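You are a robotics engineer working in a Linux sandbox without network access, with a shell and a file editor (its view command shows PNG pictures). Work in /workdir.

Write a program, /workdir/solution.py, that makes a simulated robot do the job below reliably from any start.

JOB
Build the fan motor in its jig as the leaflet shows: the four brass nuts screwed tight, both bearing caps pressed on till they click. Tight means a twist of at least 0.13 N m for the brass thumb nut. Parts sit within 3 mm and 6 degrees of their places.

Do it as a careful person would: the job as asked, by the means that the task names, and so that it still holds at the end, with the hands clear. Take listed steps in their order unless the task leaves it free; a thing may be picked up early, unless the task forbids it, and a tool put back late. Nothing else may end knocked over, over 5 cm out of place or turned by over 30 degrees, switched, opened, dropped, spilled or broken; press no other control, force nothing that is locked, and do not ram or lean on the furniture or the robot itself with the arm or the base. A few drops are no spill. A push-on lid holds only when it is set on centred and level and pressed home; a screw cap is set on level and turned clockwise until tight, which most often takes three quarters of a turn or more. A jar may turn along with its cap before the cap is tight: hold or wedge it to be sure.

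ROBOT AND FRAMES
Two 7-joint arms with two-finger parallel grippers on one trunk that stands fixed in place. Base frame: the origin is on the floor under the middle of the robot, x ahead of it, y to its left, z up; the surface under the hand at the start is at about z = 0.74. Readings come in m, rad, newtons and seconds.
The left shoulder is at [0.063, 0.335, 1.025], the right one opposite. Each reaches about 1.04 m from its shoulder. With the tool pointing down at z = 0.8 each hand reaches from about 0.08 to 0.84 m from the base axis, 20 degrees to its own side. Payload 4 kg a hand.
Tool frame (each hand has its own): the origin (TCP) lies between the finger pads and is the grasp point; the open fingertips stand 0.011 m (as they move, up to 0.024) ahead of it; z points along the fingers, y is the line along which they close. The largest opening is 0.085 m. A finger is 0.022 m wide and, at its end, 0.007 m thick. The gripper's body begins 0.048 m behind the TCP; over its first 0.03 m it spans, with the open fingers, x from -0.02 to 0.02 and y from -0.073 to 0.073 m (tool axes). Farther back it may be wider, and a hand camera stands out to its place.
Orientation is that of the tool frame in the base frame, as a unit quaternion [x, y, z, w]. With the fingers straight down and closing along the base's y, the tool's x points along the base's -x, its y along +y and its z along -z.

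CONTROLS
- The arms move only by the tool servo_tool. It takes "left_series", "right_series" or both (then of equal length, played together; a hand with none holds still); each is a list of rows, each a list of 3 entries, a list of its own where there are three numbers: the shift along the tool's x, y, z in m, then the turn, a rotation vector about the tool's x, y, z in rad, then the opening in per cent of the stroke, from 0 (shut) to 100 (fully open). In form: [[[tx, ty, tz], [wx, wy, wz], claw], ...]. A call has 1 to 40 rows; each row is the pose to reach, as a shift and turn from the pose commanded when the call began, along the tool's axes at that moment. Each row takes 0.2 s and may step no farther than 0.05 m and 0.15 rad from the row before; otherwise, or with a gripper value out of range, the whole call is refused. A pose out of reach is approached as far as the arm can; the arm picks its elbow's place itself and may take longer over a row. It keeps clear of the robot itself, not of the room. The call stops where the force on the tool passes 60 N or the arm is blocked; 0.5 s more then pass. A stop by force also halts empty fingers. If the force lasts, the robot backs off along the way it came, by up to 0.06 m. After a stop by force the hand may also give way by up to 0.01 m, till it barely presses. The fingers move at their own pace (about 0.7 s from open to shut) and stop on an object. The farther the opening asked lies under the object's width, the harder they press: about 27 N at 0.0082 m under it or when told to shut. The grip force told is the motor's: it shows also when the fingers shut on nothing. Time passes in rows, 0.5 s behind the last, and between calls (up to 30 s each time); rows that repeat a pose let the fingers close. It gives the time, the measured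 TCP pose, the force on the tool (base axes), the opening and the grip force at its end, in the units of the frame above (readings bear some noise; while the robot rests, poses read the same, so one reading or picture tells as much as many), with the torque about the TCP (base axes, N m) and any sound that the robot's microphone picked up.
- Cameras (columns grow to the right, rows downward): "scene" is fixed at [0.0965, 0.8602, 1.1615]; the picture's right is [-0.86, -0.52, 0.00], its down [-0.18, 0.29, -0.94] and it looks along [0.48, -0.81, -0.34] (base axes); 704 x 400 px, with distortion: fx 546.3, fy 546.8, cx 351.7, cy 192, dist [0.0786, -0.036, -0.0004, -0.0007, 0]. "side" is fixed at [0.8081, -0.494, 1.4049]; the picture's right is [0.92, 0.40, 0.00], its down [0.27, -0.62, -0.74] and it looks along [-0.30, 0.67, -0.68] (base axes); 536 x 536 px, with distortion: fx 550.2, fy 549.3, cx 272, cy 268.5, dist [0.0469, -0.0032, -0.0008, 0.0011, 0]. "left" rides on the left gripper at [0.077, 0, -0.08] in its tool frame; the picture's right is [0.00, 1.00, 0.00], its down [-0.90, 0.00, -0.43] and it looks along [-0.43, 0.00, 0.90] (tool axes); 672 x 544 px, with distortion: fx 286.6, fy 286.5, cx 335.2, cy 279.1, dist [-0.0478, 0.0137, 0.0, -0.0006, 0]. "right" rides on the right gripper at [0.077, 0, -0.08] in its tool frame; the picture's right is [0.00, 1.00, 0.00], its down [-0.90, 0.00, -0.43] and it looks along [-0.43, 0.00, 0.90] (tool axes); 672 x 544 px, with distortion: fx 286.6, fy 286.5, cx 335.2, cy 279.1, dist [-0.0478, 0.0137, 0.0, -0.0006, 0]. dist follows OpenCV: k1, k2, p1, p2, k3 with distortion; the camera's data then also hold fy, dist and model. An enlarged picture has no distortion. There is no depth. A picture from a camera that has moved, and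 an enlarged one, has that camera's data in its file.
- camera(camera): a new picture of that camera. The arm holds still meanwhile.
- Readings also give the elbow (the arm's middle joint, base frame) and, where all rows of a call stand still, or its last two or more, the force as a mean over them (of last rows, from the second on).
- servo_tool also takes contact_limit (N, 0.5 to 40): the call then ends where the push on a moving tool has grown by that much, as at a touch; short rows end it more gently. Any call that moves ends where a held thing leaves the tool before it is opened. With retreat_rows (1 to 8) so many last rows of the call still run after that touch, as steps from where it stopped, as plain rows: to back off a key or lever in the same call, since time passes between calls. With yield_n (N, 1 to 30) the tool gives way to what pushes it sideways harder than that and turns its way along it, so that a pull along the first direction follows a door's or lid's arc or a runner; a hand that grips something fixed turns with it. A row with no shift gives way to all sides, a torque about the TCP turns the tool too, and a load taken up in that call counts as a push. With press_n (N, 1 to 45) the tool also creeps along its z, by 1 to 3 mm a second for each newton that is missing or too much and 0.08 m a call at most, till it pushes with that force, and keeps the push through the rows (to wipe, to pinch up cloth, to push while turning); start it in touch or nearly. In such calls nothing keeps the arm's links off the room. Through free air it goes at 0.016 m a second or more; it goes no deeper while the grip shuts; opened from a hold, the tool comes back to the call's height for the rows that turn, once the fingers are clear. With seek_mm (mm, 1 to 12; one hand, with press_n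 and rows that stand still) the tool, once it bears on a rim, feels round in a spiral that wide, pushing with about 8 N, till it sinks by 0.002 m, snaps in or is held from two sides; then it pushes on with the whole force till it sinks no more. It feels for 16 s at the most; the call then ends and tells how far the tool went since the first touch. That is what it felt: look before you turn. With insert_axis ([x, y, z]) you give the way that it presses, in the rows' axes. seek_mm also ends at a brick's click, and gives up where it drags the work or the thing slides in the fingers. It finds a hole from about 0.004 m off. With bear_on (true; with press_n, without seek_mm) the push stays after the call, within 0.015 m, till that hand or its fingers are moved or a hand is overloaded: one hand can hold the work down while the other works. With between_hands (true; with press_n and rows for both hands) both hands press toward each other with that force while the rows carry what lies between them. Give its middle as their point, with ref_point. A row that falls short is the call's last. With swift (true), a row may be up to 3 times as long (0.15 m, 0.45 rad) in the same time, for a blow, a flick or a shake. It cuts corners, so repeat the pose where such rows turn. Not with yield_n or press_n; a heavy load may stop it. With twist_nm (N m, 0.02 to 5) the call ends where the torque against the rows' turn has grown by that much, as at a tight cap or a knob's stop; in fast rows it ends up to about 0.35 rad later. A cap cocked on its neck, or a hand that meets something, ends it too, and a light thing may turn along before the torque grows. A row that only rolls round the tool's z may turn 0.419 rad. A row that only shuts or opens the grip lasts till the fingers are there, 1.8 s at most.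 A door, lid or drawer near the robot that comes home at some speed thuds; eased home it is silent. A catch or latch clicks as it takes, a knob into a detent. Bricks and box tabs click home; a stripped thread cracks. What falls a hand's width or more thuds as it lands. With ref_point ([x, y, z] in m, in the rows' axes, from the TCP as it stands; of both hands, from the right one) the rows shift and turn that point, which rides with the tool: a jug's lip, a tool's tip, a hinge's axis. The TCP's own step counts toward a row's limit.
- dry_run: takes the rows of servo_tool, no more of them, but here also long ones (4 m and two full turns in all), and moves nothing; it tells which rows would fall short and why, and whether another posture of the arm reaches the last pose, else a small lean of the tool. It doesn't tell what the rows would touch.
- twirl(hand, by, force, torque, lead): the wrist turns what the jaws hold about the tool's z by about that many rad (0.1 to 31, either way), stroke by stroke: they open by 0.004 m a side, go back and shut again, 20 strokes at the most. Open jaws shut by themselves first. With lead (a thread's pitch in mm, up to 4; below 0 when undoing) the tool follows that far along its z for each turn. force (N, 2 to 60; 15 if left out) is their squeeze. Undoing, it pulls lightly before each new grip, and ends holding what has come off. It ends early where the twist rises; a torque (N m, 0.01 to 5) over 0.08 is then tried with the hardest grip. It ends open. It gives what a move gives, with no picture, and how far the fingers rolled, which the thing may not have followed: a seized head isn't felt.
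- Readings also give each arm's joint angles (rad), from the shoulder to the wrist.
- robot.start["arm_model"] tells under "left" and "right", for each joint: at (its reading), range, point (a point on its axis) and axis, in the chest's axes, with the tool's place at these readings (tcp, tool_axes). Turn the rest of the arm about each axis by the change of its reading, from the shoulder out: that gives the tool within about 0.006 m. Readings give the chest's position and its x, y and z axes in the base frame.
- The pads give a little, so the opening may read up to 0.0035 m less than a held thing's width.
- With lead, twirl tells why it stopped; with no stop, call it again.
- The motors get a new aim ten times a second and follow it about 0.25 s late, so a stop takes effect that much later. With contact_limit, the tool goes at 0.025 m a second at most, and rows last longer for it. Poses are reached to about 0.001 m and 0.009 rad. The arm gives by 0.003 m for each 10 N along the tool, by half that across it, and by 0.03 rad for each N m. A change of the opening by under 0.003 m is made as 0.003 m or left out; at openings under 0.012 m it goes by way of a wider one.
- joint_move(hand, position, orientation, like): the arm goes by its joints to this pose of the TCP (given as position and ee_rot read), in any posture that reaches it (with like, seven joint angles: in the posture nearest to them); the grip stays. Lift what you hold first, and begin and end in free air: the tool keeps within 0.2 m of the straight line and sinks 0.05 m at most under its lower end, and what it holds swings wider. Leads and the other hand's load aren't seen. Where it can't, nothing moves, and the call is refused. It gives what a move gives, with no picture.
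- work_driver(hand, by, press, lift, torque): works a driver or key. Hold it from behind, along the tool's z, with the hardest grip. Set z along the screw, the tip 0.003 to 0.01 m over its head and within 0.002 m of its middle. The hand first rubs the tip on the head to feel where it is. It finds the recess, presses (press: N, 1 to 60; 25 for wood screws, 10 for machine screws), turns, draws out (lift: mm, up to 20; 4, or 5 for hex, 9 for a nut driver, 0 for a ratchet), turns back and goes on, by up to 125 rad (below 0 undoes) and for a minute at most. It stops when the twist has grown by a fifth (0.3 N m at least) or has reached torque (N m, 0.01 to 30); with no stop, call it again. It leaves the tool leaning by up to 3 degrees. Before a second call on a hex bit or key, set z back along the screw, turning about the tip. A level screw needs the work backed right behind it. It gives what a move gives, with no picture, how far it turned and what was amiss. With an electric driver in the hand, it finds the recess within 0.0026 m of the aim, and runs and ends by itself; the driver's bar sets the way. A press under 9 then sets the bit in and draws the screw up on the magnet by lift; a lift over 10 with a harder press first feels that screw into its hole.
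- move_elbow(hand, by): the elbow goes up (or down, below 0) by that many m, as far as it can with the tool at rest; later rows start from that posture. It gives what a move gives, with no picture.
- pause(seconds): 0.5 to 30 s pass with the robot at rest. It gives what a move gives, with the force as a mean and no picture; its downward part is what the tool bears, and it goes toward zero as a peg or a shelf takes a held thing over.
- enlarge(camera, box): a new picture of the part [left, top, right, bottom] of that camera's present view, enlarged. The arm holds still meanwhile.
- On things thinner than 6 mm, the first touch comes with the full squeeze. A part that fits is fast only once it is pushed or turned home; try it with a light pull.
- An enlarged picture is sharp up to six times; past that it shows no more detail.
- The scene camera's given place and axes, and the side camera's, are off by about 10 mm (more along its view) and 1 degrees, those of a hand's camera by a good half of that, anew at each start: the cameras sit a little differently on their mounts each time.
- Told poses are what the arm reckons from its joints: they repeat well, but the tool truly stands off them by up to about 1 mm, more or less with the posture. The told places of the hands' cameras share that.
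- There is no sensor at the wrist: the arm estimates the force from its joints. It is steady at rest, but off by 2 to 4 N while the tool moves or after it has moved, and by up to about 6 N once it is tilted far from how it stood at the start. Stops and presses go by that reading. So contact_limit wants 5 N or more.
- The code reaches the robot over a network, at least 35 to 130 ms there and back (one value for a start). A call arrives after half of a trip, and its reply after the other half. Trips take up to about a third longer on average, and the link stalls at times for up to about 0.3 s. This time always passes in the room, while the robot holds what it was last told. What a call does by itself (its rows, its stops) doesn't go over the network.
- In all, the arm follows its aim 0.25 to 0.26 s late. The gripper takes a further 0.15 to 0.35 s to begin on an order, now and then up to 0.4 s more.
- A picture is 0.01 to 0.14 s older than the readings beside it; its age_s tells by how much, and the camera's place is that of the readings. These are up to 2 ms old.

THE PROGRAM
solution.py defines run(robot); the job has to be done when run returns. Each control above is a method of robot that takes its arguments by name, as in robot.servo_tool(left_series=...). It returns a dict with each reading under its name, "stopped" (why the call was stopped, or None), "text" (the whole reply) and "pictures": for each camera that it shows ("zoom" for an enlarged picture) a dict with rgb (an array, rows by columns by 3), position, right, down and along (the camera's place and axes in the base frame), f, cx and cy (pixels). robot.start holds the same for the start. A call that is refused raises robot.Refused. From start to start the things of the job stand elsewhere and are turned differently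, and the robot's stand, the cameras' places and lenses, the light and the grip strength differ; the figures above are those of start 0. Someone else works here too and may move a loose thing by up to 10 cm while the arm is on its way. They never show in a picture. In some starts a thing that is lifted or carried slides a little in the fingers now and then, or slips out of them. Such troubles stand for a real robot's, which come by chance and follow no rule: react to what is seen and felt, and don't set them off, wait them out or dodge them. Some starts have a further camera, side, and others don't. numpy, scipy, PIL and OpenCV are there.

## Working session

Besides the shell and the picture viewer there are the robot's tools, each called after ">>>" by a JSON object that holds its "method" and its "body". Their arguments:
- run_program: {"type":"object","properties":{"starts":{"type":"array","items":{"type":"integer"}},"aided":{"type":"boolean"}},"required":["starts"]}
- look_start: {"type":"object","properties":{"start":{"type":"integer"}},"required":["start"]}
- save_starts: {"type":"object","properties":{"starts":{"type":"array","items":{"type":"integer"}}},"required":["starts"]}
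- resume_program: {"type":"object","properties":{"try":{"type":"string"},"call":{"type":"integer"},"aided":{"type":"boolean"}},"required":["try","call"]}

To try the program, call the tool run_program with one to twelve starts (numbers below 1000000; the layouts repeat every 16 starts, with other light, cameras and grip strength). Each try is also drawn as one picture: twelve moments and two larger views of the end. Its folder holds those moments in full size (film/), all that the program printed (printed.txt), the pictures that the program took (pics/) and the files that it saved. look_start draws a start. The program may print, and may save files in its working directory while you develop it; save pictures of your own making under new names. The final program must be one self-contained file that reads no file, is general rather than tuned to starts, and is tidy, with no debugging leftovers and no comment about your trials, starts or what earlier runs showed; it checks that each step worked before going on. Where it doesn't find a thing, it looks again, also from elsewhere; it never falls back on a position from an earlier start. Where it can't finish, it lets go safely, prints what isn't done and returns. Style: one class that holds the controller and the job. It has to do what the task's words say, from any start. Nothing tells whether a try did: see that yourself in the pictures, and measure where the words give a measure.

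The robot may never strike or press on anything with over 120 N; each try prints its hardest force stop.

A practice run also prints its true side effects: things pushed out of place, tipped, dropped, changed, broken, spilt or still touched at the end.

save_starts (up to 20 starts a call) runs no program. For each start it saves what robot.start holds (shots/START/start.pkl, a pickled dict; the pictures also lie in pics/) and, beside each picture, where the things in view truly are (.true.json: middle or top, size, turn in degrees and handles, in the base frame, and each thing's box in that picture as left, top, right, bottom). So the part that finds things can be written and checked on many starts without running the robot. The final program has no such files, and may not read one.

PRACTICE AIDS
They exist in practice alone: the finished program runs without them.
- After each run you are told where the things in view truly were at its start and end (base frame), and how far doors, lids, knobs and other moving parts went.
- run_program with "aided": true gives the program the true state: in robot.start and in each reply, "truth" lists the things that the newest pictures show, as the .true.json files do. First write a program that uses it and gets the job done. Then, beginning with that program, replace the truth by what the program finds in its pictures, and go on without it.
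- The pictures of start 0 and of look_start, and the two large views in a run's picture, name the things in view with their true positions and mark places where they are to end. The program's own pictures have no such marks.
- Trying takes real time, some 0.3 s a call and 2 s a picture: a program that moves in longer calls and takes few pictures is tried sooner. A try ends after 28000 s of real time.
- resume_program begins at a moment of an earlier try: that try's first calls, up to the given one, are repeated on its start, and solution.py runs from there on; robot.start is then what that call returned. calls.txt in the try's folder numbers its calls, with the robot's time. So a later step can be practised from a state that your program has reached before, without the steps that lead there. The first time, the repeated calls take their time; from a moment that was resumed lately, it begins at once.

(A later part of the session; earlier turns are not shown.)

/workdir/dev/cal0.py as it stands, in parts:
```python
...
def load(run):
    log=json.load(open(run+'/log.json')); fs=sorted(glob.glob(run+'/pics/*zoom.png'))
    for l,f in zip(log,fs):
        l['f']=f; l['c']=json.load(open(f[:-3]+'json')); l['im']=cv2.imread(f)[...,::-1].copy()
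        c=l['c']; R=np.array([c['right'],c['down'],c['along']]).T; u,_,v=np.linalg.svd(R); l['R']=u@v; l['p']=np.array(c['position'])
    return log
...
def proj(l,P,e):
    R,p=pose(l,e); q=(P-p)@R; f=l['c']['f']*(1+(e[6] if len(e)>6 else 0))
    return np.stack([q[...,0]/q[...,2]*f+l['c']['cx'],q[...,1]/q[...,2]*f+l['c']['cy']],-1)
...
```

View /workdir/dev/b.png

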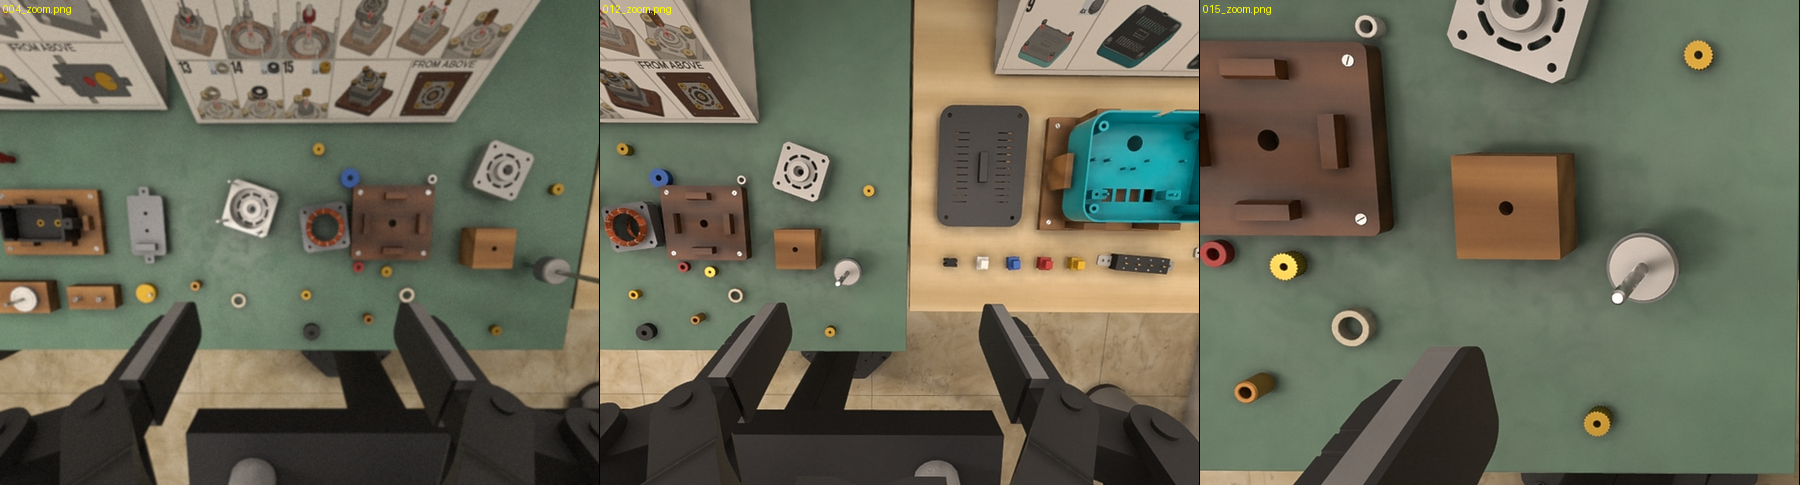

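View /workdir/dev/a.png

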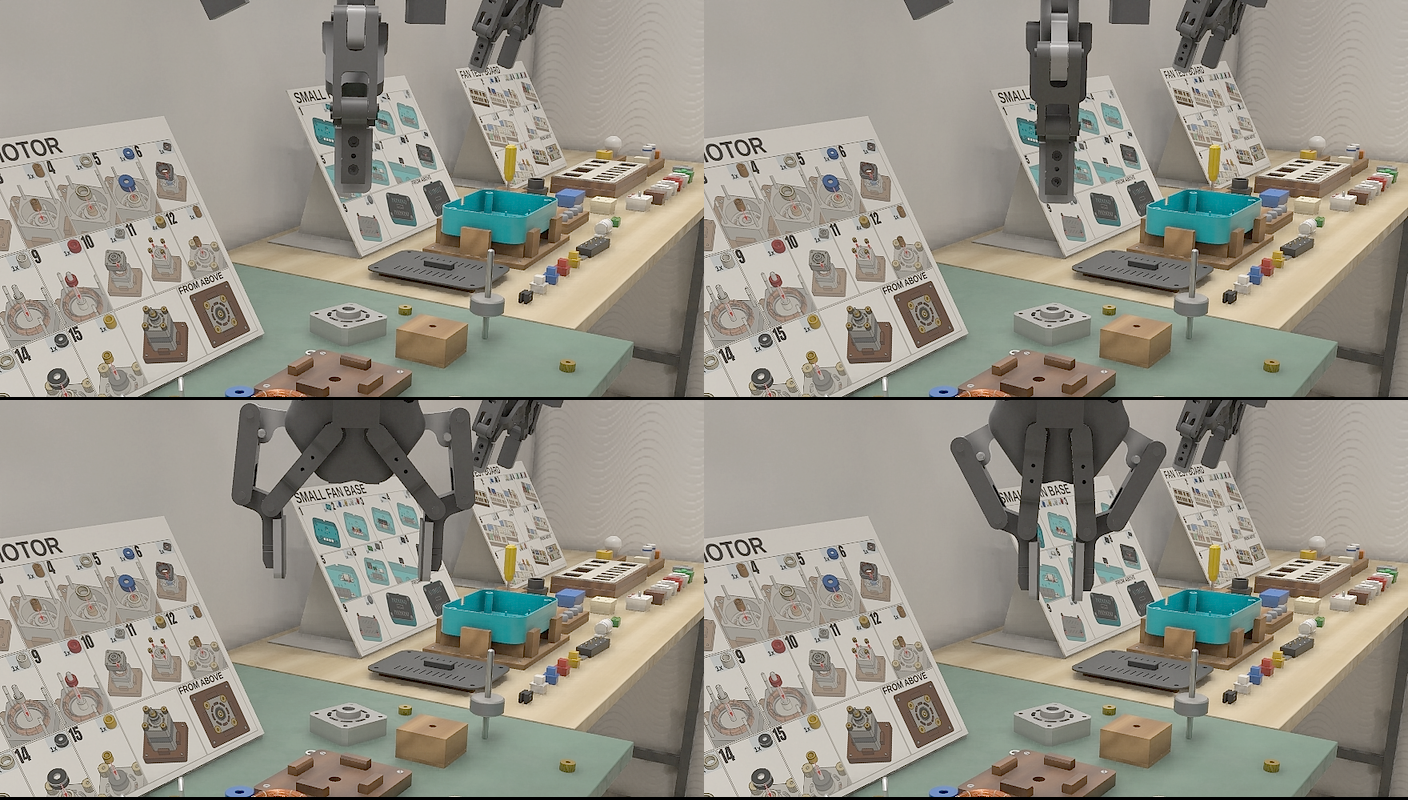

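```bash
cd /workdir; cat > dev/geo0.py <<'E'
import sys; sys.path.insert(0,'dev')
from cal0 import *
from scipy.optimize import minimize
from scipy import ndimage as ni
def grads(l):
    if 'g' not in l:
        im=cv2.GaussianBlur(l['im'].astype('f'),(0,0),0.7)
        l['g']=(cv2.Sobel(im,-1,1,0)/8,cv2.Sobel(im,-1,0,1)/8)
    return l['g']
A=np.linspace(0,2*np.pi,90,endpoint=False); U=np.stack([np.cos(A),np.sin(A),0*A],-1); TG=np.stack([-np.sin(A),np.cos(A),0*A],-1)
def score(ls,e,c,r,z):
    r,z=np.broadcast_arrays(np.atleast_1d(r),np.atleast_1d(z)); sh=r.shape; r=r.ravel();z=z.ravel()
    P=np.r_[c[:2],0]+r[:,None,None]*U+z[:,None,None]*np.array([0,0,1.]); S=0
    for l in ls:
        uv=proj(l,P,e); t=proj(l,P+1e-4*TG,e)-uv; t/=np.linalg.norm(t,axis=-1,keepdims=True); uv=uv.astype('f')
        gx,gy=[cv2.remap(g,uv[...,0],uv[...,1],cv2.INTER_CUBIC) for g in grads(l)]
        m=np.linalg.norm(gx*t[...,1:]-gy*t[...,:1],axis=-1)-np.linalg.norm(gx*t[...,:1]+gy*t[...,1:],axis=-1)
        S=S+np.sqrt(np.maximum(m,0)).mean(1)
    return (S/len(ls)).reshape(sh)
def circles(ls,e,c,r0,z0,rmax,zr,n=7,z00=0.74):
    best=max(((score(ls,e,c[:2]+[a,b],r0+np.arange(-6,7)*2e-4,z0).max(),a,b) for a in np.arange(-5,6)*2.5e-4 for b in np.arange(-5,6)*2.5e-4))
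    c=c[:2]+best[1:]; rr=r0+np.arange(-12,13)*1e-4; r=rr[score(ls,e,c,rr,z0).argmax()]
    x=minimize(lambda x:-score(ls,e,c+x[:2]*1e-3,r+x[2]*1e-3,z0+x[3]*1e-3)[0],np.zeros(4),method='Nelder-Mead',options=dict(initial_simplex=np.r_[np.zeros((1,4)),np.eye(4)*.1])).x
    c=c+x[:2]*1e-3
    rs=np.arange(0.001,rmax,1e-4); zs=np.arange(zr[0],zr[1],2e-4)
    S=np.array([score(ls,e,c,rs,z) for z in zs]); pk=np.argwhere(S==ni.maximum_filter(S,(9,5)))
    pk=sorted(pk,key=lambda p:-S[tuple(p)])[:n]
    return c,[(round(rs[j]*1e3,1).item(),round((zs[i]-z00)*1e3,1).item(),round(float(S[i,j]),1)) for i,j in pk]
if __name__=='__main__':
  log=load('runs/005_start0'); e=np.load('dev/e0.npy')
  T={t['name']:t for t in json.load(open('shots/0/pics/000_right.true.json'))['things']}
  for nm,r0,z0 in [('sleeve bearing',.0045,.017),('felt oil ring',.009,.008),('nylon spacer',.0045,.01),('thrust ring',.0045,.007),('oil slinger',.0045,.009),('blue bearing cap',.005,.01),('black bearing cap',.005,.01),('brass thumb nut',.0027,.01),('front end bell',.008,.033),('motor rotor',.021,.05),('wound stator',.032,.031),('studded end bell',.034,.034)]:
    ls=[l for l in log if l['tag']==nm]; t=T[nm]
    c,pk=circles(ls,e,np.array(t['centre']),r0,.74+z0,t['size'][0]/2+.001,(0.738,t['foot_top_z'][1]+.002),n=5 if t['size'][0]<.04 else 10)
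    print(nm,c,pk)
    if t['size'][0]>.07:
      for k in range(4):
        a=np.radians(t['yaw']+45+90*k); z={'f':.024,'w':.027,'s':.08}[nm[0]]
        cc,pk=circles(ls,e,c+.041*np.array([np.cos(a),np.sin(a)]),.003 if nm[0]!='s' else .0018,.74+z,.005,(.74+z-.004,.74+z+.004),n=2); print('    ',cc,np.linalg.norm(cc-c)/2**.5,pk)
  print('jig',circles(log[:11],e,np.array([.5806,.0803]),.006,.756,.01,(.738,.76),n=3))
E
python3 dev/geo0.py
```

```text
sleeve bearing [0.4092 0.1126] [(4.4, 17.0, 6.1), (4.7, 18.0, 5.9), (7.0, 17.8, 5.2), (8.0, 16.8, 3.6), (5.4, 14.8, 2.9)]
felt oil ring [0.452  0.0432] [(8.3, 9.0, 6.9), (12.7, 9.0, 5.5), (8.7, -0.4, 2.4), (7.5, 3.0, 2.3), (9.7, 2.0, 2.3)]
nylon spacer [0.6535 0.0153] [(4.2, 10.0, 8.1), (7.0, 10.0, 7.3), (6.6, 10.8, 5.9), (5.1, 6.2, 2.8), (3.8, 3.8, 2.8)]
thrust ring [0.5032 0.1323] [(4.4, 7.4, 5.0), (8.7, 8.2, 4.8), (8.8, 0.4, 2.2), (9.8, 2.8, 2.2), (4.6, -0.2, 1.8)]
oil slinger [0.4524 0.2244] [(4.2, 9.8, 7.2), (4.6, 10.4, 6.2), (8.0, 9.8, 6.1), (7.6, 10.4, 5.6), (8.2, 2.4, 2.9)]
blue bearing cap [0.6556 0.1524] [(5.0, 9.8, 5.5), (15.1, 10.8, 3.3), (1.8, 4.2, 1.4), (3.1, -0.6, 1.3), (2.6, 5.4, 1.1)]
black bearing cap [0.3808 0.214 ] [(5.3, 12.0, 3.9), (5.0, 10.8, 3.9), (15.1, 12.0, 3.5), (16.4, 6.2, 1.7), (15.3, 1.4, 1.7)]
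brass thumb nut [ 0.3843 -0.1244] [(2.8, 10.2, 7.6), (9.0, 8.6, 3.0), (9.3, 10.2, 2.8), (9.3, 0.8, 1.7), (8.4, -0.8, 1.2)]
front end bell [ 0.6649 -0.0899] [(5.0, 25.4, 7.0), (22.4, 25.2, 6.8), (8.6, 34.0, 6.6), (27.4, 25.0, 6.4), (5.0, 27.8, 6.2), (15.5, 34.0, 5.5), (5.1, 21.4, 5.3), (22.7, 22.0, 4.7), (15.9, 34.4, 4.3), (21.7, 32.6, 4.2)]
     [ 0.628  -0.1074] 0.02890999544004898 [(3.0, 25.0, 9.2), (1.0, 24.4, 0.8)]
     [ 0.6825 -0.1268] 0.028920618850339294 [(3.0, 25.0, 9.5), (1.4, 27.6, 2.1)]
     [ 0.7019 -0.0723] 0.028912385395376924 [(3.0, 25.2, 9.3), (1.1, 27.4, 1.9)]
     [ 0.6474 -0.0529] 0.028936559274810317 [(3.0, 25.0, 10.1), (1.6, 27.4, 2.0)]
motor rotor [ 0.5068 -0.1674] [(20.3, 48.6, 5.5), (19.9, 52.4, 5.2), (19.5, 56.2, 5.1), (2.8, 114.6, 4.4), (2.7, 118.4, 4.3), (3.7, 116.8, 4.0), (20.9, 50.8, 3.7), (21.6, 38.6, 3.7), (21.8, 54.4, 3.7), (20.4, 60.4, 3.5)]
wound stator [0.5741 0.1953] [(31.4, 32.6, 4.6), (23.3, 31.2, 4.2), (22.4, 26.8, 3.3), (23.4, 4.4, 3.0), (25.3, 26.6, 3.0), (24.8, 27.8, 3.0), (24.5, 2.0, 2.9), (26.4, 36.0, 2.9), (22.5, 10.4, 2.9), (25.9, 25.8, 2.8)]
     [0.6066 0.1706] 0.02888871273828667 [(3.0, 26.6, 7.1), (4.7, 23.0, 1.0)]
     [0.5986 0.228 ] 0.02885976983902043 [(3.0, 26.6, 4.5), (1.0, 23.2, 0.8)]
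     [0.5412 0.2199] 0.02904690239296497 [(3.0, 26.6, 9.3), (4.9, 26.6, 0.3)]
     [0.5493 0.1625] 0.02909826224636928 [(3.0, 26.6, 8.7), (1.4, 29.6, 1.4)]
studded end bell [0.6035 0.3155] [(8.3, 15.6, 4.4), (15.4, 15.8, 4.3), (3.5, 9.2, 4.0), (6.4, 13.0, 3.8), (32.5, 32.6, 3.6), (6.3, 9.2, 3.5), (7.1, 17.6, 3.5), (6.8, 13.4, 3.4), (6.7, 4.6, 3.4), (6.0, 5.6, 3.4)]
     [0.5861 0.3533] 0.02940169333989118 [(1.0, 76.0, 0.0), (1.1, 76.0, 0.0)]
     [0.5667 0.2973] 0.0289945165927887 [(1.0, 79.8, 2.0), (1.6, 82.2, 1.8)]
     [0.6219 0.2802] 0.028159381325820562 [(2.0, 80.0, 3.2), (1.5, 76.0, 3.0)]
     [0.6413 0.3353] 0.030182670482849994 [(1.0, 76.0, 0.0), (1.1, 76.0, 0.0)]
jig (array([0.5806, 0.0803]), [(6.9, 16.4, 6.3), (6.7, 1.8, 1.5), (3.2, 4.6, 1.0)])
```

```bash
cd /workdir
python3 - <<'E'
import pickle,numpy as np
for s in range(16):
    st=pickle.load(open(f'shots/{s}/start.pkl','rb')); p=st['pictures']['left']
    m=st['arm_model']['left']; R=np.array(m['tool_axes']); 
    from scipy.spatial.transform import Rotation as Rot
    R=Rot.from_quat(st['left_ee_rot']).as_matrix()
    print(s,np.round(st['left_joint angles'],1),np.round(st['right_joint angles'],1),np.round(R.T@(p['position']-st['left_position']),4),np.round(R.T@p['along'],3),p['cx'],p['dist'][0])
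E
```

```text
0 [ 0.5  0.5  0.9  1.5 -0.4  1.3 -2.7] [ 0.8  0.3 -0.   1.4  0.   1.4  2.4] [ 0.0779  0.0003 -0.0807] [-0.429  0.001  0.903] 335.2 -0.0478
1 [-0.7  0.5 -1.3  1.6  0.5  1.4  2.5] [ 0.3  0.4 -0.3  1.3  0.1  1.5  2.5] [ 0.0749 -0.0002 -0.078 ] [-0.43  -0.001  0.903] 335.2 -0.0478
2 [ 0.6  0.5  1.1  1.4 -0.5  1.5 -2.7] [ 0.4  0.4 -0.3  1.4  0.1  1.4  2.5] [ 0.0773  0.001  -0.0804] [-0.429  0.     0.903] 335.2 -0.0478
3 [-0.4  0.3 -0.7  1.5  0.2  1.4  2.8] [ 0.   0.4 -0.7  1.4  0.2  1.4  2.4] [ 0.0775 -0.0014 -0.0804] [-0.43  -0.     0.903] 335.2 -0.0478
4 [-0.   0.3 -0.6  1.5  0.1  1.4  2.6] [-0.2  0.5 -0.9  1.4  0.4  1.4  2.5] [ 0.0774 -0.0007 -0.0806] [-0.431 -0.001  0.902] 335.2 -0.0478
5 [-0.3  0.6 -1.   1.5  0.5  1.3  2.4] [ 0.1  0.3 -0.6  1.4  0.2  1.5  2.5] [ 0.0784 -0.0002 -0.0807] [-0.431  0.001  0.903] 335.2 -0.0478
6 [-0.7  0.5 -1.2  1.6  0.5  1.4  2.6] [-0.2  0.3 -0.8  1.5  0.2  1.5  2.5] [ 0.0773 -0.0011 -0.0805] [-0.429 -0.001  0.903] 335.2 -0.0478
7 [-0.1  0.5 -0.7  1.3  0.3  1.4  2.6] [-0.3  0.5 -0.9  1.5  0.4  1.3  2.5] [ 0.077  -0.0016 -0.0805] [-0.43   0.     0.903] 335.2 -0.0478
8 [-0.8  0.5 -1.3  1.6  0.5  1.4  2.6] [-0.1  0.3 -0.8  1.5  0.2  1.4  2.5] [ 0.078   0.0008 -0.0805] [-0.429  0.     0.903] 335.2 -0.0478
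9 [-0.1  0.5 -0.8  1.4  0.4  1.4  2.5] [-0.   0.4 -0.7  1.5  0.2  1.4  2.5] [ 0.0756 -0.0008 -0.0803] [-0.43   0.     0.903] 335.2 -0.0478
10 [-0.2  0.6 -0.9  1.4  0.4  1.4  2.5] [-0.3  0.3 -1.   1.5  0.3  1.5  2.5] [ 0.0778  0.0006 -0.0804] [-0.431  0.     0.902] 335.2 -0.0478
11 [-0.6  0.5 -1.2  1.6  0.4  1.4  2.6] [-0.   0.6 -0.7  1.3  0.4  1.3  2.5] [ 0.0755  0.0008 -0.0802] [-0.431 -0.     0.902] 335.2 -0.0478
12 [-0.1  0.3 -0.4  1.5  0.1  1.4  2.8] [-0.4  0.5 -1.1  1.5  0.5  1.4  2.5] [ 0.0766  0.0012 -0.0803] [-0.43   0.001  0.903] 335.2 -0.0478
13 [ 0.3  0.4 -0.4  1.3  0.1  1.4  2.5] [-0.7  0.5 -1.2  1.6  0.5  1.4  2.6] [ 0.0766 -0.0014 -0.0807] [-0.43   0.     0.903] 335.2 -0.0478
14 [-0.4  0.7 -1.3  1.5  0.7  1.4  2.3] [ 0.   0.4 -0.7  1.4  0.2  1.5  2.5] [ 0.0784 -0.0004 -0.0804] [-0.432  0.001  0.902] 335.2 -0.0478
15 [-0.1  0.3 -0.4  1.6  0.1  1.3  2.8] [ 0.   0.6 -0.6  1.3  0.3  1.4  2.5] [ 0.0774 -0.0009 -0.0807] [-0.429  0.     0.903] 335.2 -0.0478
```

```bash
cd /workdir; python3 - <<'E'
import sys; sys.path.insert(0,'dev')
from geo0 import *
log=load('runs/005_start0'); e=np.load('dev/e0.npy'); c=np.array([.5806,.0803])
def lines(ls,c,yaw,half,ds,zs,n):
    u=np.array([np.cos(yaw),np.sin(yaw),0]); t=np.array([-u[1],u[0],0]); S=[]
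    for z in zs:
        P=np.r_[c,z]+ds[:,None,None]*u+np.linspace(-half,half,20)[:,None]*t; s=0
        for l in ls:
            uv=proj(l,P,e); tt=proj(l,P+1e-4*t,e)-uv; tt/=np.linalg.norm(tt,axis=-1,keepdims=True); uv=uv.astype('f')
            gx,gy=[cv2.remap(g,uv[...,0],uv[...,1],cv2.INTER_CUBIC) for g in grads(l)]
            s=s+np.sqrt(np.linalg.norm(gx*tt[...,1:]-gy*tt[...,:1],axis=-1)).mean(1)
        S.append(s/len(ls))
    S=np.array(S); pk=sorted(np.argwhere(S==ni.maximum_filter(S,(11,11))),key=lambda p:-S[tuple(p)])[:n]
    return [(round(ds[j]*1e3,1).item(),round((zs[i]-.74)*1e3,1).item(),round(float(S[i,j]),1)) for i,j in pk]
for k in range(4): print(k,lines(log[:11],c,k*np.pi/2,.01,np.arange(.03,.075,1e-4),np.arange(.738,.775,2e-4),5))
for k in (0,2): print(k,lines(log[:11],c+[0,.045],k*np.pi/2,.003,np.arange(.01,.025,1e-4),np.arange(.75,.775,2e-4),2))
ls=[l for l in log if l['tag']=='front end bell']
for k in range(3): print(lines(ls,np.array([.66495,-.08985]),np.radians(160.4)+k*np.pi/4,.003,np.arange(.03,.055,1e-4),np.array([.765]),1))
E
```

```text
0 [(40.5, 27.6, 5.2), (50.6, 27.4, 4.0), (38.5, 16.6, 3.7), (38.5, 24.4, 3.6), (62.4, 16.6, 3.5)]
1 [(67.4, 16.6, 7.0), (40.5, 27.4, 6.0), (39.1, 14.6, 3.3), (74.9, 32.2, 3.3), (38.3, 35.0, 2.9)]
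2 [(40.5, 27.4, 5.4), (38.2, 17.4, 4.3), (50.7, 27.2, 3.9), (62.4, 16.4, 3.8), (40.5, 12.4, 3.4)]
3 [(40.5, 27.6, 5.0), (50.6, 27.6, 4.7), (67.4, 16.6, 3.9), (38.5, 24.6, 3.3), (39.9, 31.8, 3.2)]
0 [(17.0, 27.2, 4.4), (16.1, 12.6, 2.8)]
2 [(17.0, 27.4, 3.6), (19.0, 21.8, 2.1)]
[(37.9, 25.0, 8.3)]
[(49.5, 25.0, 7.9)]
[(38.0, 25.0, 8.6)]
```

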